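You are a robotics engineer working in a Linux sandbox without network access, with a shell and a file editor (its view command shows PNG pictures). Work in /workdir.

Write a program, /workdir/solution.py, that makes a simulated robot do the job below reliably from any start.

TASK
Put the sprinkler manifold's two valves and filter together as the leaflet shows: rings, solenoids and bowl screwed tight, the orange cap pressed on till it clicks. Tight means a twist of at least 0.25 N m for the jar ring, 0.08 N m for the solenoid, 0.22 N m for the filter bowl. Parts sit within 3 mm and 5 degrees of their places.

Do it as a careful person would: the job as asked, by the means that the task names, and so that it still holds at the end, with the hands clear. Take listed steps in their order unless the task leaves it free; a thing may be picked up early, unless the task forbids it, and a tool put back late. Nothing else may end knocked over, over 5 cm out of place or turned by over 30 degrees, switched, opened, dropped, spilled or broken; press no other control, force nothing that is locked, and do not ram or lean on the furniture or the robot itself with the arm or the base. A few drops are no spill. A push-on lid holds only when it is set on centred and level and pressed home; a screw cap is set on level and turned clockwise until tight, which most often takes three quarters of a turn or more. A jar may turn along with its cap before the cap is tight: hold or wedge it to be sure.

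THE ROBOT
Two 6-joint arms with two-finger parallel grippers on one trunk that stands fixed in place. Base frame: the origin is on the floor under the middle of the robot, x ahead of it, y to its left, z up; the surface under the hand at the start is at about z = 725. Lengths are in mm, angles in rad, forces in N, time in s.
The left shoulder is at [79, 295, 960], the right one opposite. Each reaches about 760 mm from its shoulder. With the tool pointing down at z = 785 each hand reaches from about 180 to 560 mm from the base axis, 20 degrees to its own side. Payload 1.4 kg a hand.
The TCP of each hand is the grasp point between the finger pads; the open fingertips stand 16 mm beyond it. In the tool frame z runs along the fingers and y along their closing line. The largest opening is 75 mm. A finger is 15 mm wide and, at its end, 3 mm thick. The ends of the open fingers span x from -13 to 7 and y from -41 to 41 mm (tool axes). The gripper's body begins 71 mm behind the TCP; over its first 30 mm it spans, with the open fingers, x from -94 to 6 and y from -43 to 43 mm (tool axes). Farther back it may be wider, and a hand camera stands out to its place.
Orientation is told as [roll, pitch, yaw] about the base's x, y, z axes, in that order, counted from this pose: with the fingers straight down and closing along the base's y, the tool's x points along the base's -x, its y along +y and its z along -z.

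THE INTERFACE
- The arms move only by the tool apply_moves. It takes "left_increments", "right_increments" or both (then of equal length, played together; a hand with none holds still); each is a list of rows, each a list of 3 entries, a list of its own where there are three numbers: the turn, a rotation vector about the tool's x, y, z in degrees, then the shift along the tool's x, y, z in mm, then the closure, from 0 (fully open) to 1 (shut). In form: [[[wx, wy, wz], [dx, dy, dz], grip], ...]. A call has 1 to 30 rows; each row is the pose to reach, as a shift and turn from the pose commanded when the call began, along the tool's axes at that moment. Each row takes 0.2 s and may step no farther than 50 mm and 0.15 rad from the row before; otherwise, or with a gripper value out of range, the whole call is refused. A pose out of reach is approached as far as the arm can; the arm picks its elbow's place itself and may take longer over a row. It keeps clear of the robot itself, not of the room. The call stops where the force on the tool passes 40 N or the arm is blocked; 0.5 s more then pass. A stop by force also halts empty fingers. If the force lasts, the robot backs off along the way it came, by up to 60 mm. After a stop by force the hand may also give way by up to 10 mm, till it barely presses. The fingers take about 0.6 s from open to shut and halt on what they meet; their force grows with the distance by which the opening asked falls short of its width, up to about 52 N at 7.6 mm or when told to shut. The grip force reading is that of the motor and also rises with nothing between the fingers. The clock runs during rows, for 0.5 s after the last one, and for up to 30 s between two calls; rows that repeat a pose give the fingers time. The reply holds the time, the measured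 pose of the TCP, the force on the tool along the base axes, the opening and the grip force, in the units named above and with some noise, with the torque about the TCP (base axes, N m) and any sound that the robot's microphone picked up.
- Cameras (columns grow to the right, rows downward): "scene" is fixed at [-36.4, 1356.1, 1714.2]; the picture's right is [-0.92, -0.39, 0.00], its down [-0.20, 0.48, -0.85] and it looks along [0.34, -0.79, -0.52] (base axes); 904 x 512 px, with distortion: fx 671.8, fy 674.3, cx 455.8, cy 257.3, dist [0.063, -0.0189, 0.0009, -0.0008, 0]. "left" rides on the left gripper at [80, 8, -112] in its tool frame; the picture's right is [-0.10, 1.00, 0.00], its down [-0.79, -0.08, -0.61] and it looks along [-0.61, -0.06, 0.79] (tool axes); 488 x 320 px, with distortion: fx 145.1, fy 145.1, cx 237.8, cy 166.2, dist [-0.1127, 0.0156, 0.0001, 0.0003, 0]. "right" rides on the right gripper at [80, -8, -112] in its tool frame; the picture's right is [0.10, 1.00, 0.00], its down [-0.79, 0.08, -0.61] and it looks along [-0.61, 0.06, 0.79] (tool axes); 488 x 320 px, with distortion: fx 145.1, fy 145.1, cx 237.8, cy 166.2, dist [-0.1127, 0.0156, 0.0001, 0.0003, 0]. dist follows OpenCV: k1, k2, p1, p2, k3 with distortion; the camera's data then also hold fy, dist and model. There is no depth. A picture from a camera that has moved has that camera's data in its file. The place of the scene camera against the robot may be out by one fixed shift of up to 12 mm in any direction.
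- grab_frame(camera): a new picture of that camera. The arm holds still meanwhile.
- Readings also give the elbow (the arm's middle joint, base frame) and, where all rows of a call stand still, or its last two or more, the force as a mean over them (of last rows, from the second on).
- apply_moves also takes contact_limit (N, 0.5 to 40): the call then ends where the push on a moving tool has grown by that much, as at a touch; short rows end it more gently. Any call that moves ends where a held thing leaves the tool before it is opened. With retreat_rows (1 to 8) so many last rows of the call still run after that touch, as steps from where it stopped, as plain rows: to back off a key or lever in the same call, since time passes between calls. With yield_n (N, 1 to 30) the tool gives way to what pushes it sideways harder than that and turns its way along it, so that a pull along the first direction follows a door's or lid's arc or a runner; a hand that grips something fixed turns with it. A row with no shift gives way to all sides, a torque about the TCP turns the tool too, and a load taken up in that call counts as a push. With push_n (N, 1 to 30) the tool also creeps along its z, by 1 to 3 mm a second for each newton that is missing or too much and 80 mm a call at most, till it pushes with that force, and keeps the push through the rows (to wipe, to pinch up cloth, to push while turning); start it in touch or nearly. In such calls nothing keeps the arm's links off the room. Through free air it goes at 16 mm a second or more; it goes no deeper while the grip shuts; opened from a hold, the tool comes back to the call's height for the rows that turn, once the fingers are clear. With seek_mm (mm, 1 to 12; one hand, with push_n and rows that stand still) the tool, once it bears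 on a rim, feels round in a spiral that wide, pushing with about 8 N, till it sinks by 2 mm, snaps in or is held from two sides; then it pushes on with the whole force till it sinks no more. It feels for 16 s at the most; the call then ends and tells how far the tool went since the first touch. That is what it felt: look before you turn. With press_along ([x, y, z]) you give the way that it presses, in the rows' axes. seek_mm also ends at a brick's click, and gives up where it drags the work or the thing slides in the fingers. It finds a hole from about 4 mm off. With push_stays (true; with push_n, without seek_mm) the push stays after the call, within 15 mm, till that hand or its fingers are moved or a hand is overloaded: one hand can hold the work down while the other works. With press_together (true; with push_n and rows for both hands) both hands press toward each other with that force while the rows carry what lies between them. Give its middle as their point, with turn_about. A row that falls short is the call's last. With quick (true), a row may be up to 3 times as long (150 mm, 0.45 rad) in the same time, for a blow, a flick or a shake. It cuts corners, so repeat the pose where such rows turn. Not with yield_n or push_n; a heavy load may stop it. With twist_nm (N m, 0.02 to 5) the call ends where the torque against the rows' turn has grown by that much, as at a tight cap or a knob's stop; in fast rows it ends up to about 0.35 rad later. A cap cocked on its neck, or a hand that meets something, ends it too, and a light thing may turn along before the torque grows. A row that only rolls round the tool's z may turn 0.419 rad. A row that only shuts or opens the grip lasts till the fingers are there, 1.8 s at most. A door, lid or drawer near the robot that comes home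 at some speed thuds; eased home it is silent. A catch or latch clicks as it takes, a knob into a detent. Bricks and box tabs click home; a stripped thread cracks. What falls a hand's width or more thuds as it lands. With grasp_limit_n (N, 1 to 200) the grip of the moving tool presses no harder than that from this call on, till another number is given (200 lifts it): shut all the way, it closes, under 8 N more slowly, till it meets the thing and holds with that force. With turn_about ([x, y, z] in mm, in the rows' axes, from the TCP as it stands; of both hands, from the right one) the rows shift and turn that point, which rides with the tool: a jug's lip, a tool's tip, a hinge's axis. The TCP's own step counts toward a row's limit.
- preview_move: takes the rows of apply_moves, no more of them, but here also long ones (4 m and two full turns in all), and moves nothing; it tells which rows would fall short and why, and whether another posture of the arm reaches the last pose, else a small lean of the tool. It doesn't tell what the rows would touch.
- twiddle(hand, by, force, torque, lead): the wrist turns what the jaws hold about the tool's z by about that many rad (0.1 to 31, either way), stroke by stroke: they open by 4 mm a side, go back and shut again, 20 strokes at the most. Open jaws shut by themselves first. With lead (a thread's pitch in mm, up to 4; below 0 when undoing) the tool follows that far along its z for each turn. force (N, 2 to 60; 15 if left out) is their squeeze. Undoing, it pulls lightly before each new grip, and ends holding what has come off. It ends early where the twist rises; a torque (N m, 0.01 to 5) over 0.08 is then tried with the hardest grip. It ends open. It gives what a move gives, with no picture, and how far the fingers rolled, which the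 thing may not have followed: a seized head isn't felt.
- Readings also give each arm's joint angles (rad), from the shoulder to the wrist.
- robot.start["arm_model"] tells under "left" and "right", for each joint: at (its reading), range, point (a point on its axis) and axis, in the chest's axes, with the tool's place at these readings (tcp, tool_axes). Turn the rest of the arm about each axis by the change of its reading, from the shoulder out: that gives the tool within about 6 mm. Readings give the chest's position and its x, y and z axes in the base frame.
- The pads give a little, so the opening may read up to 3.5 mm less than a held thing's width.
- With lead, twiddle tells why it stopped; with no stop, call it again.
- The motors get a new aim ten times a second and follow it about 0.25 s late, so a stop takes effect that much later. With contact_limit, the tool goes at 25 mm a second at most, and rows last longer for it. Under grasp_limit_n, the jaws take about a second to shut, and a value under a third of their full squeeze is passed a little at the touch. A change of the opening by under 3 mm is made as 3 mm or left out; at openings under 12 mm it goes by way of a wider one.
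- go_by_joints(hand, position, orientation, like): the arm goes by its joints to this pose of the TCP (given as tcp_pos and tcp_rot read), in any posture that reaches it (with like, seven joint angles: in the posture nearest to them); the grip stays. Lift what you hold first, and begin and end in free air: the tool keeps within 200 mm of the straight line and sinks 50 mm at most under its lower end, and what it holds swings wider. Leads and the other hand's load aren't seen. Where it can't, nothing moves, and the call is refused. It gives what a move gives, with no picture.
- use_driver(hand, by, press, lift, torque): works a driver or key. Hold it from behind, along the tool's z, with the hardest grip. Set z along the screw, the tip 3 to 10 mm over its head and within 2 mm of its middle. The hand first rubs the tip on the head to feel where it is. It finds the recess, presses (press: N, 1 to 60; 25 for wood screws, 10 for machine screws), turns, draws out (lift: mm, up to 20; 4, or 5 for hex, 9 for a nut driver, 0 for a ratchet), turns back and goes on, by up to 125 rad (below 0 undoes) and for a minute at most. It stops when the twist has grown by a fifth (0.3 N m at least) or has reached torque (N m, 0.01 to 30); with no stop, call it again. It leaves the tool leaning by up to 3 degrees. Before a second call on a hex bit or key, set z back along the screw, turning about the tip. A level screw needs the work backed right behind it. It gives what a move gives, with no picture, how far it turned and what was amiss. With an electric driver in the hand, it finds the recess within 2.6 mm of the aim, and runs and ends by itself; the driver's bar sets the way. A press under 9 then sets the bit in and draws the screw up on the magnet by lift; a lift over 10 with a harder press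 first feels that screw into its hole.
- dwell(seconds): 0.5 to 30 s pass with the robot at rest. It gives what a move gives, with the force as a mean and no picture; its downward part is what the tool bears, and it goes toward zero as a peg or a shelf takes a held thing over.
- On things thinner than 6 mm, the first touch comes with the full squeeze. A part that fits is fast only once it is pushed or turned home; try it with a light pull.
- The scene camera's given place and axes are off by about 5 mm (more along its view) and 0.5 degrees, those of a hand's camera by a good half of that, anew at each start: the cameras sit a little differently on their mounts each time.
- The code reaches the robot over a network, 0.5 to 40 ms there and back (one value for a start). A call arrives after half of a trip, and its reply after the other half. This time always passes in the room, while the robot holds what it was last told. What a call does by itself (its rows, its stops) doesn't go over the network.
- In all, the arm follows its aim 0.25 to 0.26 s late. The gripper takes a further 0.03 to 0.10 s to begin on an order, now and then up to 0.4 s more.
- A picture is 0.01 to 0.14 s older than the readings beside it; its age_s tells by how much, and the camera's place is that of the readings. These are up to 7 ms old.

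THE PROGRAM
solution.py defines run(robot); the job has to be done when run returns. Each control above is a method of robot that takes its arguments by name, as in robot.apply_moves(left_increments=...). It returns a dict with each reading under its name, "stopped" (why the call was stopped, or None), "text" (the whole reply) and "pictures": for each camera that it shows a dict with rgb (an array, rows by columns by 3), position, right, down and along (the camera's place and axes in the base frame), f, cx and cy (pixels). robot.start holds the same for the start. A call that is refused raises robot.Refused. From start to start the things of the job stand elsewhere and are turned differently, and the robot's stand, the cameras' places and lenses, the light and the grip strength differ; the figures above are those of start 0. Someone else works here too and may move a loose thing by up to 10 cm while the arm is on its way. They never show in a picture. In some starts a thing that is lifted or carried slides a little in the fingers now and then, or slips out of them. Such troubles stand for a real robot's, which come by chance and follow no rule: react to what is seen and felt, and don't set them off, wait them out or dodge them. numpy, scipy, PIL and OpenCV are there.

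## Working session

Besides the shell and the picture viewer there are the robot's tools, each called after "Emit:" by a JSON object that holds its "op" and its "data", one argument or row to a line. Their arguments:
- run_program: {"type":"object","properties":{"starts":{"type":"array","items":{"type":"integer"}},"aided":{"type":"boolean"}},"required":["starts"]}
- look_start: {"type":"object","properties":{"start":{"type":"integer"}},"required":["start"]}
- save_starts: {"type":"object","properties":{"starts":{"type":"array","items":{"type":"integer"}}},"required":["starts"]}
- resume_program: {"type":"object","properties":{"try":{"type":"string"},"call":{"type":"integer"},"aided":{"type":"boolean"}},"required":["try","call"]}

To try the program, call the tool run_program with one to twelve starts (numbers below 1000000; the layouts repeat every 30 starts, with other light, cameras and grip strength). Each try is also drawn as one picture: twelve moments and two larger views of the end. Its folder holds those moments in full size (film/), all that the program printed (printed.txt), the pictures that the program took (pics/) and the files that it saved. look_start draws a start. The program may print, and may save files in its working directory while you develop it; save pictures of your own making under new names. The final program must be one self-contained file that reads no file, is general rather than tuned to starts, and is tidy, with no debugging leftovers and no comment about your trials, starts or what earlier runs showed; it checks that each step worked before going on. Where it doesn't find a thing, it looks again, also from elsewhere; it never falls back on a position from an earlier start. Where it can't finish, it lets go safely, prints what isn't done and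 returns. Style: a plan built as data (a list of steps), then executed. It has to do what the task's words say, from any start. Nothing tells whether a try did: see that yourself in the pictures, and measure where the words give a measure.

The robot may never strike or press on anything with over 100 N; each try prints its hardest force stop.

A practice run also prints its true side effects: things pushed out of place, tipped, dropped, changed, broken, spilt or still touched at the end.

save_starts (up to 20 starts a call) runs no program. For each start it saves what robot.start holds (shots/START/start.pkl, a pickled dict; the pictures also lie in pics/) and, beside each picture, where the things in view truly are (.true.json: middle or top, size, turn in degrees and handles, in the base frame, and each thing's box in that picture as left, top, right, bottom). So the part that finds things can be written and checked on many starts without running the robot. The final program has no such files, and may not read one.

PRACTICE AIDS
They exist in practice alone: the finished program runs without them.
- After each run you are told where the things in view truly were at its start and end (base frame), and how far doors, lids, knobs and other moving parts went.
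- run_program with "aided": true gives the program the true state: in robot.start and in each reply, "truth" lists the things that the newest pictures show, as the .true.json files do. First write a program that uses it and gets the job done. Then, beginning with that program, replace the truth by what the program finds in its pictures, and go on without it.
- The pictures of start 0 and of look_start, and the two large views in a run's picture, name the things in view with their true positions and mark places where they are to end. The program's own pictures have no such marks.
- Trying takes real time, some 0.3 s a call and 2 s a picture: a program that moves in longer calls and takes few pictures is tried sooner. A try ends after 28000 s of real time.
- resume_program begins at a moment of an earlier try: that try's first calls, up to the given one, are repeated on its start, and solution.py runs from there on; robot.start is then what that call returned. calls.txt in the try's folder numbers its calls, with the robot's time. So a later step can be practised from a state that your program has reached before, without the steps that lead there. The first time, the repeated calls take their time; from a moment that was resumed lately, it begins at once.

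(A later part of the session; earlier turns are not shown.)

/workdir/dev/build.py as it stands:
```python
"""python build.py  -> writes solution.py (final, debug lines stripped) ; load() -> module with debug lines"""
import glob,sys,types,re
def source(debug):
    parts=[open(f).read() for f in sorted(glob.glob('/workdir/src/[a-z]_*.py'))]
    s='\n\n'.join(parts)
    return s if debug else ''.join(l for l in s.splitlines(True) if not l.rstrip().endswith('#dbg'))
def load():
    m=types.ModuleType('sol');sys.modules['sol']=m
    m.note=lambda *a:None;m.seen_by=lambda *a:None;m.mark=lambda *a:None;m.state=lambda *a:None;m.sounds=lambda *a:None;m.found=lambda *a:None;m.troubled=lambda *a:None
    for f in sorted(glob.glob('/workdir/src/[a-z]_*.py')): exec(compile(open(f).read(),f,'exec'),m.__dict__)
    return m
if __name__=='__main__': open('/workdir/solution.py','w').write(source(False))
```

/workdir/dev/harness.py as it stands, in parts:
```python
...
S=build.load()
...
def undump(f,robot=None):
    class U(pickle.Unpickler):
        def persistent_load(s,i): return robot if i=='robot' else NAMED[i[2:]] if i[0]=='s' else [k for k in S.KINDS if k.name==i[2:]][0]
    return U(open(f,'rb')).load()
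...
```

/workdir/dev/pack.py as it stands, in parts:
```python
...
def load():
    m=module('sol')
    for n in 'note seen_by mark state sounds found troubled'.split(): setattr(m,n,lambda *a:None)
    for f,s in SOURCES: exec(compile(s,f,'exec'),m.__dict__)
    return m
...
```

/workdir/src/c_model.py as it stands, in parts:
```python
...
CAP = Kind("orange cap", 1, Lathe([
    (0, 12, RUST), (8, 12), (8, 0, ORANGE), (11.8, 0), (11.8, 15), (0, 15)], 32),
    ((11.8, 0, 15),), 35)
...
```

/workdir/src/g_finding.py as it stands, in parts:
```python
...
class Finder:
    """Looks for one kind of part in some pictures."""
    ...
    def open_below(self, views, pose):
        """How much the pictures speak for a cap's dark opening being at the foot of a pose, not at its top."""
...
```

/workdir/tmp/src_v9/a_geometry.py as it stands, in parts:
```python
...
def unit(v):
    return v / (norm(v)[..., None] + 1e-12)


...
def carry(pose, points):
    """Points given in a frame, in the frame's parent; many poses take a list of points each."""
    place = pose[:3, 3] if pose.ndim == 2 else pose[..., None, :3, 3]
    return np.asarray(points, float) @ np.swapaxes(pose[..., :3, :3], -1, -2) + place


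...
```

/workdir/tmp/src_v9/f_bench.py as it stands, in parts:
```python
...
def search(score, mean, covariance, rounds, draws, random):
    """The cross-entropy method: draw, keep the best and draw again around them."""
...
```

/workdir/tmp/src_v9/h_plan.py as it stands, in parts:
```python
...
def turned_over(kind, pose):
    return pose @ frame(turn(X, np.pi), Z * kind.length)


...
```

View /workdir/tmp/a.jpg

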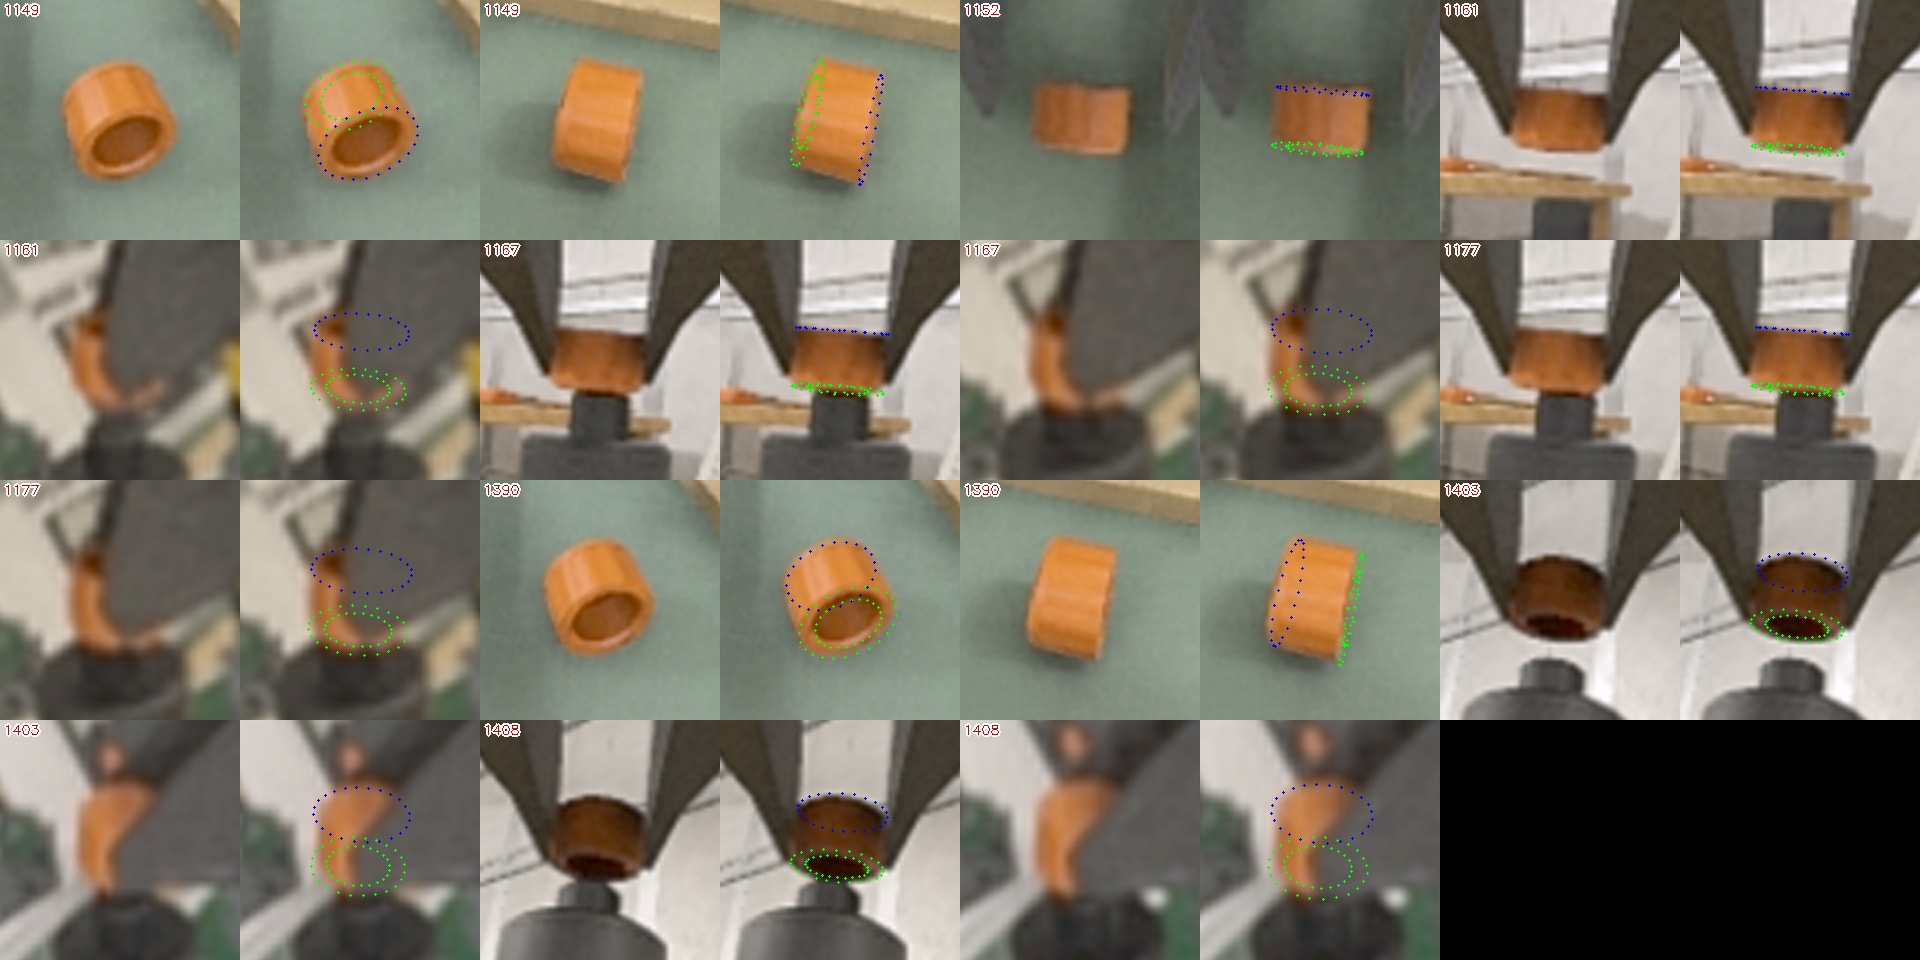

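```bash
cd /workdir; cat src/g_finding.py src/d_vision.py
```

```text
# ---------------------------------------------------------------- finding parts

TONES = np.array([[1 / 3, .707, .408], [1 / 3, 0, -.816], [1 / 3, -.707, .408]], np.float32)
TINT = np.float32([-.1, .16, -.02])         # what the wood's glow does to the tones of a flank
SEARCHED = ((-340, 235), (-385, 370))       # in the board's frame


def tones(colours):
    """Brightness and two axes of hue; light and shade change only the first."""
    return np.log(np.maximum(colours, 0).astype(np.float32) + 12) @ TONES


def bell(offsets, sigma):
    return np.exp((offsets / np.float32(sigma)) ** 2 @ np.float32([-.5] * 3))


def blurred(image, width):
    return cv2.GaussianBlur(image, None, width)


class Evidence:
    """What a picture shows beyond the bare bench."""

    def __init__(self, view, bench, sought):
        self.view, self.seen = view, tones(view.image)
        self.rays = view.rays(view.pixels(2))
        depth, colours, owners = (self.image(a) for a in cast(
            placed(bench.board, TABLE) + bench.fixture(*sought), view.eye, self.rays))
        self.depth, self.weight = np.minimum(depth, 1e4), np.isfinite(colours[..., 0]).astype(np.float32)
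        seen, bare = cv2.resize(self.seen, None, None, .5, .5, cv2.INTER_AREA), tones(np.nan_to_num(colours))
        # The table's and the board's own tones follow the picture, with its blotches and soft shadows.
        close = (depth < 500) & (self.weight > 0)
        for owner in (0, 1):
            area = (owners == owner)[..., None].astype(np.float32)
            if (close & (owners == owner)).any():
                bare += area * np.median((seen - bare)[close & (owners == owner)], 0)
            for width, sigma in ((10, (.35, .04, .035)), (5, (.2, .035, .03)), (2.5, (.1, .03, .025))):
                alike = area * bell(seen - bare, sigma)[..., None]
                bare += area * blurred(alike * (seen - bare), width) / (blurred(alike, width)[..., None] + .03)
        bare, built = blurred(self.enlarged(bare), .7), cv2.dilate(np.float32(owners > 1), np.ones((3, 3)))
        steep = np.hypot(*np.gradient(bare, axis=(0, 1))) * 1.2
        sigma = steep + np.float32([.07, .03, .025]) + self.enlarged(built)[..., None] * np.float32([.25, .04, .03])
        offsets = self.seen - bare
        shadow = bell(offsets + np.float32(.2 * X), sigma * np.float32([3, 1.5, 1.5]))
        self.bare = (bell(offsets, sigma) + .02 * shadow) / sigma.prod(-1)
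        even = np.exp(-(cv2.dilate(norm(steep), np.ones((5, 5))) / .05) ** 2)
        self.mirrored = .3 * even * bell(offsets + np.float32(.3 * X), (.17, .07, .05))
        self.weight *= 1 - .5 * built
        self.cover(view.hands + bench.scenery(*sought)[1:] + placed(bench.board, SURROUNDINGS))

    def image(self, values):
        return values.reshape(*self.view.size // 2, *values.shape[1:]).swapaxes(0, 1).astype(np.float32)

    def enlarged(self, image):
        return cv2.resize(image.astype(np.float32), tuple(self.view.size))

    def cover(self, bodies):
        """Known things hide what is behind them, and their own pixels tell nothing more."""
        depth = cv2.erode(self.image(cast(bodies, self.view.eye, self.rays)[0]), np.ones((3, 3)))
        self.weight[depth < self.depth + 10] = 0
        self.depth = np.minimum(self.depth, depth)

    def maps(self, colours):
        """How much each pixel speaks for each colour, from -1 to 1; the last map is for their absence."""
        maps = []
        for colour in colours:
            mirror = np.isnan(colour[0])
            tone = tones(np.array(STEEL if mirror else colour) * .85)
            vivid = norm(tone[1:])
            hue = turn(X, np.arctan2(tone[2], tone[1])).astype(np.float32)
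            offsets, sigma = self.seen - tone * np.float32([1, .88, .88]), (.3, .05 + .22 * vivid, .04 + .05 * vivid)
            odds = (500 * bell(offsets @ hue, sigma) + 250 * bell((offsets - TINT) @ hue, sigma) + 3) / (self.bare + 8)
            odds = odds + .6 * np.array_equal(colour, MESH)     # it can hardly be told from wood
            maps.append(np.log(odds + mirror * (12 + 2000 * self.mirrored) / (self.bare + 8) ** .6))
        best = np.maximum(np.max(maps, 0), 0)
        maps = np.tanh(np.float32(maps + [-best]) / 3) - np.float32([.12 * np.minimum(best - m, best) for m in maps] + [0 * best])
        return maps * self.enlarged(self.weight)


class Sprites:
    """Evenly spread points of a shape's visible surface, for each angle between its axis and the
    line of sight. Every third point lies just outside the outline."""
    STEP = 10 * DEG

    def __init__(self, shape):
        self.colours = np.array(list({str(colour): colour for colour in shape.colours}.values()))
        size, rows = shape.radius + 7, []
        plane = (np.arange(6000)[:, None] * [.754878, .56984] % 1 * 2 - 1) * size
        for camera in turn(Y, np.arange(19) * self.STEP):
            eye, rays = 250 * camera[:, 2], unit(np.insert(plane, 2, -250, 1) @ camera.T)
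            depth, colours, _ = shape.cast(eye + shape.middle, rays)
            hit = np.isfinite(depth)
            halo = abs(KDTree(plane[hit]).query(plane)[0] - 5) < 2
            some = np.c_[np.flatnonzero(hit)[:128].reshape(-1, 2), np.flatnonzero(halo)[:64]].ravel()
            paints = norm(np.nan_to_num(colours[some, None]) - np.nan_to_num(self.colours)).argmin(1)
            rows.append((eye + rays[some] * np.where(hit, depth, 250)[some, None],
                         np.where(hit[some], paints, len(self.colours)), hit.mean() * 4 * size ** 2))
        self.points, paints, self.areas = (np.array(column) for column in zip(*rows))
        # A polished flank mirrors the floor when it stands and the lamps when it lies.
        self.paints = np.array([np.where(np.isnan(np.r_[self.colours[:, 0], 0])[paints], 0, paints), paints])

    @staticmethod
    @cache
    def of(kind):
        return Sprites(kind.shape)


@dataclass
class Find:
    kind: Kind
    pose: np.ndarray
    area: float             # of it that the pictures show
    quality: float          # the mean evidence of the colours there
    share: float            # of the outline that meets an edge
    ease: float             # how readily a part would stay in that pose

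    @property
    def worth(self):
        return self.area * (self.quality + .12) * self.share ** 2 * self.ease

    @property
    def likely(self):
        return self.quality > min(.07, .54 - self.share) and self.share > self.kind.outline


class Finder:
    """Looks for one kind of part in some pictures."""

    def __init__(self, bench, kind, pictures, sought=()):
        self.bench, self.kind, self.sprites, self.others = bench, kind, Sprites.of(kind), bench.all_but(*sought)
        self.levels = level_poses(kind)
        self.maps = [(picture, picture.maps(self.sprites.colours)) for picture in pictures]

    def middle(self, pose):
        return carry(pose, self.kind.shape.middle)

    def nearest(self, point):
        """The pictures that show a point best, with their maps."""
        def distance(picture):
            pixel, far = picture.view.project(point), norm(point - picture.view.eye)
            free = picture.view.shows(pixel) and picture.view.sample(pixel / 2, picture.depth) > far - 30
            return far + 1e3 * (not free)
        return sorted(self.maps, key=lambda pair: distance(pair[0]))[:5]

    def weigh(self, maps, poses, count):
        """The evidence for each pose, and the area that it comes from."""
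        middles, axes = poses[:, :3] @ np.r_[self.kind.shape.middle, 1], poses[:, :3, 2]
        upright, total, area = (abs(axes[:, 2]) > .8).astype(int), 0, 0
        for picture, stack in maps:
            view = picture.view
            sight = unit(view.eye - middles)
            k = np.round(angle_between(sight, axes) / Sprites.STEP).astype(int)
            aside = unit(np.cross(axes, sight))
            points = middles[:, None] + self.sprites.points[k, :count] @ np.stack([np.cross(aside, axes), aside, axes], 1)
            pixels = view.project(points)
            halved = pixels / 2 - .25
            shown = view.shows(pixels) & (view.sample(halved, picture.depth) > norm(points - view.eye) - 6)
            pixels[..., 1] += self.sprites.paints[upright, k, :count] * stack.shape[1]
            size = 1.5 * self.sprites.areas[k] * (200 / norm(view.eye - middles)) ** 2
            total = total + size * (shown * view.sample(pixels, stack.reshape(-1, stack.shape[2]))).mean(1)
            area = area + size / 1.5 * (shown * view.sample(halved, picture.weight)).mean(1)
        return total, area

    def spots(self, count):
        """The places on the floor above which the pictures agree most on the part's colours."""
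        cell = np.clip(self.kind.radius / 2, 2.5, 6)
        xs, ys = (np.arange(*span, cell) for span in SEARCHED)
        floor = self.bench.on_floor(carry(self.bench.board, np.stack(grid(xs, ys, [0]), 1)))
        top = self.bench.on_top(floor)
        floor = np.where(top[:, 2:] > floor[:, 2:] + 15, top, floor)
        points = floor + np.linspace(3, max(self.kind.length - 1, 11), 4)[:, None, None] * Z
        total, weight = np.zeros(points.shape[:2]), np.full(points.shape[:2], .3)
        for picture, stack in self.maps:
            view = picture.view
            far = norm(points - view.eye)
            near = far < 480
            pixels = view.project(points[near])
            counts = view.shows(pixels) * (view.sample(pixels / 2, picture.depth) > far[near] - 6) * (200 / far[near]) ** 2
            total[near] += counts * view.sample(pixels, stack[:-1].max(0))
            weight[near] += counts
        worth = (np.maximum(total / weight, 0) ** 2).sum(0).reshape(len(xs), -1)
        worth = (blurred(worth, .6 * self.kind.radius / cell) - .7 * blurred(worth, 2 * self.kind.radius / cell)).ravel()
        for _ in range(count):
            spot = floor[worth.argmax()]
            worth[norm((floor - spot)[:, :2]) < .8 * self.kind.shape.radius] = -np.inf
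            yield spot

    def refine(self, maps, pose, doubt):
        middle = self.middle(pose)
        x, _ = search(lambda xs: self.weigh(maps, twist(xs, middle) @ pose, 75)[0], np.zeros(6), doubt, 6, 96,
                      self.bench.random)
        return twist(x, middle) @ pose

    def ease(self, pose):
        """1 on the level floor, less if it leans on something or on nothing, 0 inside something."""
        points = carry(pose, part_balls(self.kind)[:, :3])
        floors = self.bench.on_floor(points)[:, 2]
        tilt, height = angle_between(pose[:3, 2], Z), pose[2, 3] - floors[0]
        if np.ptp(floors) < 1 and any(abs(angle_between(rest[:3, 2], Z) - tilt) < 2 * DEG and abs(rest[2, 3] - height) < 1
                                      for rest in self.levels):
            return 1
        room = gaps(self.others, points, 1)
        leans = np.ptp(floors) > 1 or (room[points[:, 2] > floors + 4.5] < 2.5).any()
        return 0 if room.min() < -4 else (.85 if leans else .55) * np.exp(-(min(room.min(), 0) / 3) ** 2)

    def open_below(self, views, pose):
        """How much the pictures speak for a cap's dark opening being at the foot of a pose, not at its top."""
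        evidence, middle, disc = 0, self.middle(pose), np.stack(grid((-3, 0, 3), (-3, 0, 3), [0]), 1) @ pose[:3, :3].T
        for view in views:
            sight = unit(view.eye - middle)
            facing = sight @ pose[:3, 2]
            end = middle + np.sign(facing) * self.kind.length / 2 * pose[:3, 2]
            flank = end + self.kind.radius * unit(sight - facing * pose[:3, 2]) * .9 - 3 * facing * pose[:3, 2]
            points = np.vstack([end + disc, flank])
            if abs(facing) > .25 and view.shows(view.project(points)).all():
                red = view.sample(view.project(points))[:, 0]
                evidence += facing * abs(facing) * np.clip(np.median(red[:-1]) / (red[-1] + 1) - .67, -.2, .2)
        return evidence

    def judge(self, pose, doubt=None):
        """Lay a pose on the pictures' edges and weigh it. A pose that comes with its doubt is an expected one."""
        maps, ease, expected = self.nearest(self.middle(pose)), 1.1, doubt is not None
        if not expected:
            ease = self.ease(pose)
            doubt = spread((1e-4, 1e-4, 3 * DEG), (1.5, 1.5, .2)) if ease == 1 else spread(3 * DEG, 1.5)
        views = [picture.view for picture, _ in maps]
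        motion, _, share = fit_bodies(views, [(self.kind.shape, pose)], self.others,
                                      self.middle(pose), doubt, (3, 2) if len(maps) > 2 else (5, 3))
        poses = np.array([motion @ pose, turned_over(self.kind, motion @ pose)])
        scores, areas = self.weigh(maps, poses, 192)
        if self.kind.reversible:
            k = poses[:, 2, 2].argmax()
        elif self.kind is CAP and not expected:
            k = int(self.open_below(views, poses[0]) < 0)
        else:
            # Where the outline is the same either way up, the colours have to tell.
            k = 0 if expected or any(radius < self.kind.radius for radius, *_ in self.kind.shape.drums) else scores.argmax()
        quality, goodwill = scores[k] / (areas[k] + .2 * self.sprites.areas.mean()), self.bench.goodwill * (not expected)
        return Find(self.kind, poses[k], areas[k], quality + goodwill, share + goodwill, ease)

    def judge_best(self, maps, poses):
        scores, areas = self.weigh(maps, np.array(poses), 192)
        scores *= [self.ease(pose) > 0 for pose in poses]
        return [self.judge(pose) for pose, score, area in zip(poses, scores, areas)
                if score > max(.7 * scores.max(), .06 * area)]

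    def rests(self, spot):
        """The ways to rest near a spot, with their scores."""
        kind, steps = self.kind, np.linspace(-.8, .8, 9) * self.kind.shape.radius
        rests = self.levels[:2] + [frame(turn(Z, heading)) @ pose for pose in self.levels[2:] for heading in ROLLS[::3]]
        places = self.bench.on_floor(spot + np.stack(grid(steps, steps, [0]), 1))
        raised = self.bench.on_top(places)
        places = np.vstack([places, raised[raised[:, 2] > places[:, 2] + 1]])
        poses = moved(np.array(rests)[:, None], places).reshape(-1, 4, 4)
        return poses, self.weigh(self.nearest(spot + kind.shape.middle), poses, 30)[0]

    def best_of(self, poses, scores):
        """The finds that can be made of some rough poses, lying level or leaning on something."""
        kind, maps, guesses = self.kind, self.nearest(self.middle(poses[scores.argmax()])), []
        slide = spread(0, (1 - Z) * kind.shape.radius / 6)
        for _ in range(4):
            pose = poses[scores.argmax()]
            cosines = poses[:, :3, 2] @ pose[:3, 2]
            scores = np.where((abs(cosines) if kind.reversible else cosines) > .77, -np.inf, scores)
            pose = self.refine(maps, pose, spread((0, 0, 12 * DEG), 0) + slide)
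            guesses += [pose, self.refine(maps, pose, spread(12 * DEG, (2.5, 2.5, 4)) + slide)]
        return self.judge_best(maps, guesses)

    def around(self, pose):
        """The finds at and near a pose."""
        maps = self.nearest(self.middle(pose))
        strays = [self.refine(maps, pose, spread(turns * DEG, shifts)) for turns, shifts in ((5, 2), (12, 4), (25, 6))]
        return [self.judge(pose)] + self.judge_best(maps, strays) + self.best_of(*self.rests(self.middle(pose)))

    def anywhere(self, count):
        """The finds at the likeliest places."""
        places, finds = [], []
        for poses, scores in sorted(map(self.rests, self.spots(36)), key=lambda pair: -pair[1].max()):
            place = self.middle(poses[scores.argmax()])
            if len(places) < count and scores.max() > 0 and all(norm(place - p) > 1.5 * self.kind.radius for p in places):
                places.append(place)
                finds += self.best_of(poses, scores)
        return finds


def take_stock(bench, views, kinds, refuted=()):
    """List the parts that are missing and that the pictures show, but not at places where they were sought in vain."""
    pictures = [Evidence(view, bench, ()) for view in views]
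    for kind in kinds:
        finds = Finder(bench, kind, pictures).anywhere(bench.missing(kind) + 4) if bench.missing(kind) else []
        for find in sorted(finds, key=lambda find: -find.worth):
            part = Part(kind, find.pose)
            taken = [p.middle for p in (*bench.parts, *refuted) if p.kind is kind]
            if find.likely and bench.missing(kind) and all(norm(part.middle - p) > 1.5 * kind.radius for p in taken):
                bench.parts.append(part)
                found(bench, part, find, views, "stock")  #dbg
                for picture in pictures:
                    picture.cover([part.body])


def search_bench(bench, refuted=()):
    """Survey the bench and list all loose parts anew."""
    views = bench.survey()
    bench.parts, bench.surveyed = [part for part in bench.parts if part.port], True
    take_stock(bench, views, KINDS, refuted)
# ---------------------------------------------------------------- pictures and edges

class View:
    """A picture with its lens and the pose of its camera."""

    def __init__(self, picture):
        self.image = picture["rgb"].astype(np.float32)
        self.size = np.array(self.image.shape[1::-1])
        self.focal = np.array([picture["f"], picture.get("fy", picture["f"])])
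        self.centre = np.array([picture["cx"], picture["cy"]])
        self.distortion = np.array(picture.get("dist", np.zeros(5)), float)
        u, _, v = np.linalg.svd(np.array([picture[k] for k in ("right", "down", "along")]).T)
        self.pose = frame(u @ v, picture["position"])
        self.hands = []         # the bodies of the robot that may be in the way

    @property
    def eye(self):
        return self.pose[:3, 3]

    def project(self, points):
        local = (points - self.eye) @ self.pose[:3, :3]
        x, y = (local[..., i] / np.maximum(local[..., 2], 1e-3) for i in (0, 1))
        (k1, k2, p1, p2, k3), (fx, fy), (cx, cy) = self.distortion, self.focal, self.centre
        rr = x * x + y * y
        gain = 1 + rr * (k1 + rr * (k2 + rr * k3)) + 2 * (p2 * x + p1 * y)
        pixels = np.stack([(x * gain + rr * p2) * fx + cx, (y * gain + rr * p1) * fy + cy], -1)
        pixels[(abs(x) * fx > .75 * self.size[0]) | (abs(y) * fy > .75 * self.size[1])] = -999
        return pixels

    def rays(self, pixels):
        x = ((pixels - self.centre) / self.focal).reshape(-1, 1, 2)
        x = cv2.undistortPointsIter(x, EYE, self.distortion, None, None, (1, 20, 0))[:, 0]
        return unit(np.c_[x, np.ones(len(x))]) @ self.pose[:3, :3].T

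    def shows(self, pixels, border=2):
        inside = (pixels > border) & (pixels < self.size - 1 - border)
        return inside[..., 0] & inside[..., 1]

    def sample(self, pixels, image=None):
        image = self.image if image is None else image
        count = pixels.size // 2
        rows = np.resize(pixels.astype(np.float32), (-(-count // 1024), 1024, 2))
        values = cv2.remap(image, rows, None, cv2.INTER_LINEAR, borderMode=cv2.BORDER_REPLICATE)
        return values.reshape((-1,) + image.shape[2:])[:count].reshape(pixels.shape[:-1] + image.shape[2:])

    def pixels(self, step):
        return np.stack(grid(*(np.arange(step / 2 - .5, n, step) for n in self.size)), 1)

    def balance(self, bodies):
        """Take out the colour cast: the board, the first of the bodies, is to look like wood."""
        pixels = self.pixels(8)
        colours = self.sample(pixels)[cast(bodies + self.hands, self.eye, self.rays(pixels))[2] == 0]
        colours = colours[colours[:, 0] > 1.2 * colours[:, 2]]
        if len(colours) > 20:
            self.image = self.image * (WOOD / np.median(colours, 0)).astype(np.float32)


class Edges:
    """Points of a model's outline, each with the places across it where the picture has an edge."""
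    STEP = .5

    def __init__(self, view, points, directions, lengths, reach, colours):
        """colours are those expected on the two sides, NaN where they aren't known."""
        self.view, self.points = view, points
        self.pixels, tangents, scale = self.project(view, points, directions)
        self.normals = tangents[:, ::-1] * [1, -1]
        self.weights = np.minimum(lengths * scale, 6) / 3
        half = int(reach / self.STEP)
        steps = np.arange(-half - 4, half + 5)[:, None] * self.STEP
        line = self.pixels[:, None] + steps * self.normals[:, None]
        aside = (np.clip(self.weights, .3, 1.5)[:, None] * tangents)[:, None]
        seen = (view.sample(line) + view.sample(line + aside) + view.sample(line - aside)) / 3
        change, expected = seen[:, 6:-2] - seen[:, 2:-6], colours[1] - colours[0]
        known = ~np.isnan(expected[:, :1])
        size = norm(change)
        agreeing = np.where(known, (change * unit(np.nan_to_num(expected))[:, None]).sum(2), size)
        strength = np.maximum(agreeing, 0) ** 2 / (size + 1e-6)
        ratio = np.log((np.stack([seen[:, :-8], seen[:, 8:]]) + 12) / (colours[:, :, None] + 12))
        light = ratio.mean(-1, keepdims=True)
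        unlike = np.nan_to_num((light[..., 0] / .55) ** 2 + (norm(ratio - light) / .25) ** 2).sum(0)
        a, b, c = strength[:, :-2], strength[:, 1:-1], strength[:, 2:]
        faint = 6 + .15 * np.where(known, norm(expected)[:, None], 40)
        quality = np.where((b >= a) & (b > c), b * b / (b * b + faint ** 2) / (1 + unlike[:, 1:-1] / 2), 0)
        best = np.argsort(-quality, axis=1)[:, :4]
        fine = np.clip((a - c) / 2 / np.minimum(a - 2 * b + c, -1e-6), -.5, .5)
        self.offsets = (best + 1 - half + np.take_along_axis(fine, best, 1)) * self.STEP
        self.quality = np.take_along_axis(quality, best, 1)

    @staticmethod
    def project(view, points, directions):
        pixels = view.project(points)
        step = (view.project(points + .1 * directions) - pixels) * 10
        return pixels, unit(step), norm(step)

    def slopes(self, centre):
        """How far each point moves across its edge as the model twists about the centre."""
        push = np.stack([((self.view.project(self.points + .1 * axis) - self.pixels) * self.normals).sum(1)
                         for axis in EYE], 1) * 10
        return np.c_[np.cross(self.points - centre, push), push]


def find_edges(view, bodies, others, reach, above=-np.inf):
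    """Look for the visible outline of the bodies, up to reach pixels from where it should be."""
    pieces = []
    for i, (shape, pose) in enumerate(bodies):
        points, directions, lengths = shape.outline(carry(inverse(pose), view.eye))
        pieces.append((carry(pose, points), directions @ pose[:3, :3].T, lengths, np.full(len(points), i)))
    points, directions, lengths, owners = (np.concatenate(p) for p in zip(*pieces))
    pixels, tangents, scale = Edges.project(view, points, directions)
    everything, distance = bodies + others + view.hands, norm(points - view.eye)
    keep = np.flatnonzero(view.shows(pixels, 4) & (lengths * scale > .25) & (points[:, 2] > above))
    keep = keep[cast(everything, view.eye, unit(points[keep] - view.eye))[0] > distance[keep] - 1.5]
    if len(keep) < 3:
        return None
    across = .8 * tangents[keep, ::-1] * [1, -1]
    depth, colours, seen = cast(everything, view.eye, view.rays(np.r_[pixels[keep] - across, pixels[keep] + across]))
    depth, colours, seen = depth.reshape(2, -1), colours.reshape(2, -1, 3), seen.reshape(2, -1)
    hidden = ((seen >= len(bodies)) & (depth < distance[keep] - 3)).any(0)
    useful = (seen == owners[keep]).any(0) & ~hidden & ~(norm(colours[1] - colours[0]) < 12)
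    if useful.sum() < 3:
        return None
    keep = keep[useful]
    edges = Edges(view, points[keep], directions[keep], lengths[keep], reach, colours[:, useful])
    edges.owners = owners[keep]
    return edges


def fit_edges(edge_sets, slopes, prior, covariance, reach):
    """The motion that best lays the outlines on their edges, the pictures' information about it
    and the share of the outline that found an edge."""
    offsets, quality, weights = (np.concatenate([getattr(e, name) for e in edge_sets])
                                 for name in ("offsets", "quality", "weights"))
    stiffness, x = np.linalg.inv(covariance), np.zeros(len(prior))
    for width in np.repeat(np.geomspace(reach / 2, .7, 5), 3):
        miss = offsets - (slopes @ x)[:, None]
        belief = quality * np.exp(-.5 * (miss / width) ** 2)
        belief *= weights[:, None] * np.sqrt(quality) / (belief.sum(1, keepdims=True) + .08)
        information = slopes.T @ (slopes * belief.sum(1)[:, None]) / width ** 2
        pull = slopes.T @ (belief * miss).sum(1) / width ** 2 + stiffness @ (prior - x)
        x = x + np.linalg.solve(information + stiffness, pull)
    return x, information, belief.sum() / weights.sum()


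def outline_met(views, body, others):
    """How much of a body's outline lies on edges, less a share of all that should be seen of it."""
    found = [edges for edges in (find_edges(view, [body], others, 2) for view in views) if edges]
    return sum(((e.quality * np.exp(-e.offsets ** 2)).max(1) - .3) @ e.weights for e in found)


def fit_bodies(views, bodies, others, centre, covariance, reaches=(5, 3), **options):
    """The motion about the centre that lays the bodies on their edges in the views."""
    motion, information, share = frame(), np.zeros((6, 6)), 0.
    for reach in reaches:
        found = [find_edges(view, placed(motion, bodies), others, reach, **options) for view in views]
        found = [edges for edges in found if edges]
        if not found:
            break
        middle = carry(motion, centre)
        x, information, share = fit_edges(found, np.vstack([e.slopes(middle) for e in found]),
                                          untwist(inverse(motion), middle), covariance, reach)
        motion = twist(x, middle) @ motion
    return motion, information, share
```

```bash
cd /workdir/dev; cat ../runs/029_start134/printed.txt | cut -c1-220 | head -60; ls ../runs/029_start134/pics/*.png | tail -230 | xargs -n1 basename | tr '\n' ' ' | sed 's/.png//g;s/_right/r/g;s/_left/l/g'; cat t92.py
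```

```text
plunger, middle valve: the plunger does not go in
plunger, right valve: the plunger does not go in
plunger, right valve: the plunger does not go in
plunger, right valve: the plunger does not go in
plunger, right valve: the fingers missed the plunger
filter screen, filter: the hand is held back
orange cap, filter: the orange cap has moved
orange cap, filter: the orange cap has moved
orange cap, filter: the orange cap has moved
orange cap, filter: the orange cap has moved
orange cap, filter: the orange cap has moved
orange cap, filter: no clear way for the arm
orange cap, filter: no way to take the orange cap
orange cap, filter: no way to take the orange cap
orange cap, filter: no way to take the orange cap
orange cap, filter: no way to take the orange cap
orange cap, filter: no way to take the orange cap
orange cap, filter: no way to take the orange cap
orange cap, filter: no way to take the orange cap
orange cap, filter: no way to take the orange cap
orange cap, filter: no way to take the orange cap
orange cap, filter: no way to take the orange cap
orange cap, filter: no way to take the orange cap
orange cap, filter: no way to take the orange cap
orange cap, filter: no way to take the orange cap
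Given up: no way to take the orange cap. Not done: orange cap (filter)
1745l 1750l 1755l 1758l 1760l 1763r 1765r 176r 1770l 1773r 1775r 1778r 1780r 1782r 1785r 1788l 1790l 1792l 1794l 1796l 1798l 1800l 1803r 1805r 1807r 1809r 1811r 1813r 1815r 1817r 1819r 1823r 1825r 1827r 182r 1831l 1834r 1836r 1840l 1844l 1847l 1854r 1856r 1859r 1862r 1866r 1867l 186r 1871r 1872l 187l 1880r 1881l 1890r 1891l 1900r 1901l 190r 1911r 1912l 191l 1928l 1930l 1932l 1934l 1936l 1938l 1940l 1942l 1944l 1946l 1948l 1950l 1952l 1954l 1956l 1958l 1960l 1962l 1964l 1966l 1968l 1970l 1972l 1974l 1976l 1978l 201r 202l 206l 208l 211l 216l 220l 221r 227l 228r 239l 240r 243l 245l 250r 254r 258r 259l 264r 265l 274r 275l 279l 281l 284l 289l 292l 299l 301l 305r 309r 313r 314l 321r 322l 337r 341r 343r 349r 355r 362r 368r 374r 380r 387r 393r 399r 406r 412r 418r 424r 431r 437r 443r 449r 456r 462r 468r 474r 480r 485r 490r 493r 495r 498l 500l 504l 508l 511l 517l 519l 524r 530r 534r 535l 539r 540l 551r 554r 557r 563r 569r 575r 581r 588r 594r 600r 606r 613r 619r 625r 630r 635r 641r 646r 649r 651r 653r 655r 658r 663r 667r 668l 674r 675l 742r 748r 751r 753r 755r 759l 764l 768l 769r 774l 775r 791l 792r 795l 797l 801r 804r 808r 809l 813r 814l 881r 887r 889r 893l 895l 899r 904r 908r 909l 913r 914l 982r 988r 990r 993l 995l 999r from harness import *
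import glob
f=sorted(glob.glob('/workdir/runs/027_start104/cases/*begin.pkl'))[-1];c=undump(f);b=c['b'];print(c['step'],b.board[:3,3])
for st in S.PLAN[13:15]:
    p=[p for p in b.parts if p.kind is st.kind][0];p.port='filter';p.pose=st.pose(b,st.home or st.rest)
st=S.PLAN[15];cap=[p for p in b.parts if p.kind is S.CAP][0]
for a in b.arms: a.mishaps=[]
S.note=lambda *a:print('   ',str(a)[:150])
for lean in (12,25,35):
  for head in range(0,360,45):
    d=np.array([np.cos(head*S.DEG),np.sin(head*S.DEG),0]);R=S.turn(np.cross(S.Z,d),lean*S.DEG)
    cap.pose=S.frame(R,st.pose(b,134)[:3,3]+d*lean/6)@S.shift(z=-7.5)
    s=S.Stance(b,S.Grips.of(S.CAP),cap.pose,b.obstacles(cap));cost,leg=s.best(0)
    print(lean,head,round(float(cost),1),bool(st.plan_leg(b,cap)))
e=S.Stance(b,S.Grips.of(S.CAP),st.pose(b,126),b.obstacles(cap),slants=(0,8*S.DEG),rise=15)
for a in range(2):
    for g in np.flatnonzero(np.isfinite(e.least[a])): e.check(a,g)
    G=np.flatnonzero(np.isfinite(e.least[a]));o=G[np.argsort((e.least[a]+e.grips.costs)[G])][:12]
    print(a,[(round(np.arctan2(e.grips.tools[g][0,2],-e.grips.tools[g][2,2])/S.DEG),round(float(e.least[a,g]),1),round(float(e.grips.costs[g]),1)) for g in o])
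```

```bash
cd /workdir/dev; COLS=8 PX=230 python raw.py 29_134 1831 1936; python - <<'E'
import json
for n in ('1866_right','1871_right','1930_left'):
    j=json.load(open(f'/workdir/runs/029_start134/pics/{n}.json'));print(n,j['position'],j['along'])
E
sed -n '1845,1935p' ../runs/029_start134/calls.txt | cut -c1-150 | awk 'NR%3==0'
```

```text
[1831, 1834, 1836, 1840, 1844, 1847, 1854, 1856, 1859, 1862, 1866, 1867, 1871, 1872, 1880, 1881, 1890, 1891, 1900, 1901, 1911, 1912, 1928, 1930, 1932, 1934, 1936]
1866_right [529.5, -22.2, 807.4] [0.7183, 0.4375, 0.541]
1871_right [527.2, -24.1, 802.2] [0.7092, 0.4486, 0.5439]
1930_left [507.3, 74.4, 950.8] [0.9487, -0.3012, -0.0967]
1847 3074.8 s apply_moves
1850 3081.6 s apply_moves
1853 3087.1 s apply_moves
1856 3090.8 s grab_frame
1859 3095.2 s apply_moves
1862 3098.1 s grab_frame
1865 3103.6 s apply_moves
1868 3106.8 s grab_frame
1871 3112.0 s apply_moves
1874 3115.5 s grab_frame
1877 3121.7 s apply_moves
1880 3124.9 s grab_frame
1883 3131.8 s apply_moves
1886 3135.0 s grab_frame
1889 3140.1 s apply_moves
1892 3143.4 s grab_frame
1895 3148.9 s apply_moves
1898 3150.4 s grab_frame
1901 3155.8 s apply_moves
```

View /workdir/tmp/a.jpg

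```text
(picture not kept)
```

```bash
cd /workdir/dev; cat > t94.py <<'E'
from harness import *
import glob
for run in ('027_start100','027_start104','024_start53','026_start73','026_start97','027_start97'):
  for f in sorted(glob.glob(f'../runs/{run}/cases/*.pkl'))[-45:]:
    if 'begin' in f or 'hold' in f or 'screw' in f: continue
    try: c=undump(f)
    except Exception as e: print(f,e);continue
    if c['part'].kind.name!='orange cap': continue
    F=S.Finder.__new__(S.Finder);F.kind=S.CAP;p=c['best']
    if p[:3,2]@[.1,.3,1]<0: p=S.turned_over(S.CAP,p)
    m=S.carry(p,S.CAP.shape.middle)
    print(run[1:],f.split('/')[-1][:9],p[:3,2].round(1),round(m[2]),[(round(float(S.unit(v.eye-m)@p[:3,2]),2),round(float(F.open_below([v],p)),3)) for v in c['views']])
E
python t94.py 2>&1 | head -80; grep -h "plan orange" ../runs/02[4-7]_start*/trace.txt | sed 's/\[[-0-9., ]*\]//g' | awk '{$1="";print}' | sort | uniq -c | sort -rn | head -40
```

```text
27_start100 1123_exam [-0.  0.  1.] 733 [(0.71, -0.037), (0.71, -0.071)]
27_start100 1126_reac [-0. -0.  1.] 733 [(0.99, -0.175)]
27_start100 1140_exam [0. 1. 0.] 737 [(-0.63, 0.071), (-0.15, 0.0)]
27_start100 1144_reac [0. 1. 0.] 737 [(0.32, 0.001)]
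27_start100 1149_exam [-0.  1. -0.] 737 [(-0.62, 0.068), (-0.12, 0.0)]
27_start100 1152_reac [-0.  1. -0.] 737 [(-0.08, 0.0)]
27_start100 1230_exam [-0.1  1.   0. ] 737 [(-0.6, 0.049), (-0.08, 0.0)]
27_start100 1233_reac [-0.1  1.   0. ] 737 [(-0.19, 0.0)]
27_start100 1237_exam [-0.  1.  0.] 737 [(-0.61, 0.065), (-0.11, 0.0)]
27_start100 1241_reac [-0.  1.  0.] 737 [(0.32, 0.008)]
27_start100 1246_exam [-0.  1.  0.] 737 [(-0.62, 0.07), (-0.13, 0.0)]
27_start100 1249_reac [-0.  1.  0.] 737 [(-0.15, 0.0)]
27_start100 1283_exam [-0.1  1.   0. ] 737 [(-0.64, 0.068), (-0.1, 0.0)]
27_start100 1286_reac [-0.  1.  0.] 737 [(0.16, 0.0)]
27_start100 1290_exam [-0.  1. -0.] 737 [(-0.11, 0.0), (-0.61, 0.07)]
27_start100 1294_reac [-0.  1.  0.] 737 [(0.32, 0.013)]
27_start100 1299_exam [-0.  1.  0.] 737 [(-0.64, 0.077), (-0.14, 0.0)]
27_start100 1303_reac [0. 1. 0.] 737 [(0.25, 0.0)]
27_start100 1337_exam [-0.1  1.   0. ] 737 [(-0.61, 0.068), (-0.08, 0.0)]
27_start100 1340_reac [-0.  1.  0.] 737 [(0.06, 0.0)]
27_start100 1344_exam [-0.  1.  0.] 737 [(-0.09, 0.0), (-0.62, 0.068)]
27_start100 1348_reac [-0.  1.  0.] 737 [(-0.05, 0.0)]
27_start100 1353_exam [-0.1  1.   0. ] 737 [(-0.62, 0.062), (-0.1, 0.0)]
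27_start100 1356_reac [-0.1  1.   0. ] 737 [(0.31, 0.016)]
27_start100 1390_exam [-0.  1. -0.] 737 [(-0.63, 0.08), (-0.12, 0.0)]
27_start100 1393_reac [-0.  1.  0.] 737 [(-0.33, 0.008)]
27_start100 1426_exam [-0. -0.  1.] 863 [(-0.21, 0.0), (0.63, 0.01)]
24_start53 1071_exam [ 1. -0.  0.] 737 [(-0.62, -0.004), (-0.57, -0.049)]
24_start53 1074_reac [1. 0. 0.] 737 [(-0.94, -0.133)]
24_start53 1103_exam [ 1. -0.  0.] 737 [(-0.61, -0.011), (-0.61, -0.028)]
24_start53 1106_reac [ 1. -0.  0.] 737 [(-0.73, -0.102)]
24_start53 1123_exam [ 0.  1. -0.] 737 [(0.61, -0.064), (0.14, 0.0)]
24_start53 1126_reac [ 0.  1. -0.] 737 [(0.06, 0.0)]
24_start53 1130_exam [ 0.  1. -0.] 737 [(0.64, -0.081), (0.14, 0.0)]
24_start53 1133_reac [ 0.  1. -0.] 737 [(0.31, -0.018)]
24_start53 1209_exam [ 0.  1. -0.] 737 [(0.07, 0.0), (0.6, -0.068)]
24_start53 1212_reac [ 0.  1. -0.] 737 [(0.33, -0.016)]
24_start53 1242_exam [-0. -0.  1.] 863 [(-0.21, 0.0), (0.63, 0.08)]
26_start73 1211_exam [-0. -0.  1.] 733 [(0.69, 0.095), (0.72, 0.103)]
26_start73 1214_reac [-0.  0.  1.] 733 [(0.37, 0.027)]
26_start73 1256_exam [0. 0. 1.] 865 [(0.17, 0.0), (0.63, 0.044)]
27_start97 1118_exam [-0.1  1.   0. ] 737 [(-0.27, 0.004), (-0.13, 0.0)]
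27_start97 1121_reac [-0.1  1.   0. ] 737 [(-0.72, 0.105)]
27_start97 1137_exam [-0.1  1.   0. ] 737 [(-0.65, -0.06), (-0.18, 0.0)]
27_start97 1142_reac [-0.  1.  0.] 737 [(0.14, 0.0)]
27_start97 1147_exam [-0.1  1.   0. ] 737 [(-0.63, -0.039), (-0.19, 0.0)]
27_start97 1151_reac [-0.1  1.   0. ] 737 [(0.37, -0.006)]
27_start97 1178_exam [-0. -0.  1.] 864 [(-0.22, 0.0), (0.62, 0.075)]
      8  plan orange cap [('left', 50, 7.6, )]
      5  plan orange cap [('left', 80, 5.2, )]
      4  plan orange cap [('left', 45, 7.0, )]
      3  plan orange cap [('right', 50, 7.6, )]
      3  plan orange cap [('right', 45, 7.0, )]
      2  plan orange cap [('right', 55, 2.8, )]
      2  plan orange cap [('right', 40, 6.4, )]
      2  plan orange cap [('right', -70, 6.6, ), ('left', 65, 4.0, )]
      2  plan orange cap [('right', -130, 7.2, ), ('right', 60, 3.4, )]
      2  plan orange cap [('left', 75, 4.6, )]
      2  plan orange cap [('left', 65, 4.0, )]
      1  plan orange cap [('right', 80, 5.2, )]
      1  plan orange cap [('right', 80, 10.6, )]
      1  plan orange cap [('right', 75, 4.6, )]
      1  plan orange cap [('right', 70, 4.0, )]
      1  plan orange cap [('right', 70, 10.0, )]
      1  plan orange cap [('right', 65, 4.0, )]
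      1  plan orange cap [('right', 60, 3.4, )]
      1  plan orange cap [('right', 55, 8.2, )]
      1  plan orange cap [('right', 140, 8.2, ), ('right', 70, 4.0, )]
      1  plan orange cap [('right', 140, 8.2, ), ('right', 65, 4.0, )]
      1  plan orange cap [('right', -70, 6.6, ), ('left', 60, 3.4, )]
      1  plan orange cap [('right', -45, 3.0, )]
      1  plan orange cap [('right', -15, 6.1, )]
      1  plan orange cap [('left', 80, 5.8, )]
      1  plan orange cap [('left', 70, 4.0, )]
      1  plan orange cap [('left', 60, 3.4, )]
      1  plan orange cap [('left', -130, 7.2, ), ('left', 70, 4.0, )]
```

```bash
cd /workdir/dev; python - <<'E'
import glob,re
for f in sorted(glob.glob('../runs/02[4-8]_start*/trace.txt')):
    seqs=[];cur=[]
    for l in open(f):
        m=re.search(r'touch .*?\[([^\]]*)\] lag',l)
        if m: cur.append(round(float(re.findall(r'\[([^\[\]]*)\] lag',l)[0].split()[2])-81.5,1))
        elif cur and ('examine' in l or 'put back' in l): seqs.append(cur+(['X'] if 'put back' in l else []));cur=[]
    if seqs: print(f.split('/')[2],*[str(s).replace(', ',' ') for s in seqs])
E
```

```text
025_start31 [-2.5 -4.3 -6.5] [-0.8 -6.2]
026_start61 [-1.6 -3.0 -5.5] [-2.9 -8.3]
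026_start65 [-2.3 -6.2] [-2.3 -8.0]
026_start66 [-5.7 -7.2 -7.2 -7.0 -7.5 -7.4 -7.5 -7.7 -8.3] [-0.6 -5.2]
026_start69 [-2.1 -5.4] [-1.7 -6.9]
026_start72 [-3.0 -6.7] [-1.8 -6.9]
026_start73 [-6.3 -8.6 -8.7 -8.5 -8.9] [-2.2 -6.8]
026_start75 [-0.9 -5.4] [-6.4 -7.5 -7.7 -8.1 -8.3 -7.6 -8.0 -8.2 -8.2 -8.4 -8.5 -8.3 -8.2 -7.9 -8.2 'X'] [-3.8 -7.9]
026_start76 [-2.1 -6.4] [-6.0 -7.4 -7.6 -7.8 -8.2 -8.6]
026_start77 [-5.5 -7.0 -3.7 -6.8] [-2.1 -6.9]
026_start78 [-1.3 -3.1 -5.5] [-2.4 -6.4]
027_start100 [-1.8 -6.9] [-1.8 -2.0 -4.5]
027_start104 [-6.3 -7.5 -8.0 -7.6 -7.8 -8.0 -7.8 -7.9 -8.0 -8.2 -8.4 -8.3 -8.2 -7.7 -8.0 'X'] [-0.4 -2.8 -5.5] [-1.3 -6.1]
027_start109 [-1.1 -3.7] [-5.2 -3.4 -7.3]
027_start112 [-0.8 -2.9 -3.7] [-6.7 -8.5 -8.1 -8.2 -8.4 -8.7 -8.2 -8.8 -9.0 -8.7 -8.0 -8.2 -8.5 -8.9 -8.6 'X'] [-1.3 -5.8]
027_start114 [-6.8 -8.1 -8.5 -8.5 -8.6 -8.9 -8.6 -8.6 -8.9 -8.8 -8.8 -9.7] [-0.5 -5.5]
027_start116 [-1.7 -6.5] [-1.1 -6.1]
027_start118 [-1.7 -5.3] [-6.2 -8.2 -8.1 -8.2 -8.9]
027_start119 [-1.4 -6.8] [-1.2 -6.5]
027_start93 [-5.5 -6.5 -6.7 -6.7 -6.8 -7.0 -6.9 -7.5 -7.2 -7.0 -7.1 -7.2 -7.2 -7.1 -7.3 'X'] [-1.2 -6.5] [-1.8 -6.8]
027_start97 [-2.6 -6.4] [-6.2 -7.9 -8.3 -8.3 -7.8 -8.3 -8.6 -8.1 -8.6 -7.8 -8.0 -8.2 -8.0 -8.7 -8.2 'X'] [-1.3 -2.9 -4.0]
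027_start99 [-1.0 -2.6 -5.3] [-5.9 -7.7 -7.3 -7.8 -4.3 -6.3 -7.0]
```

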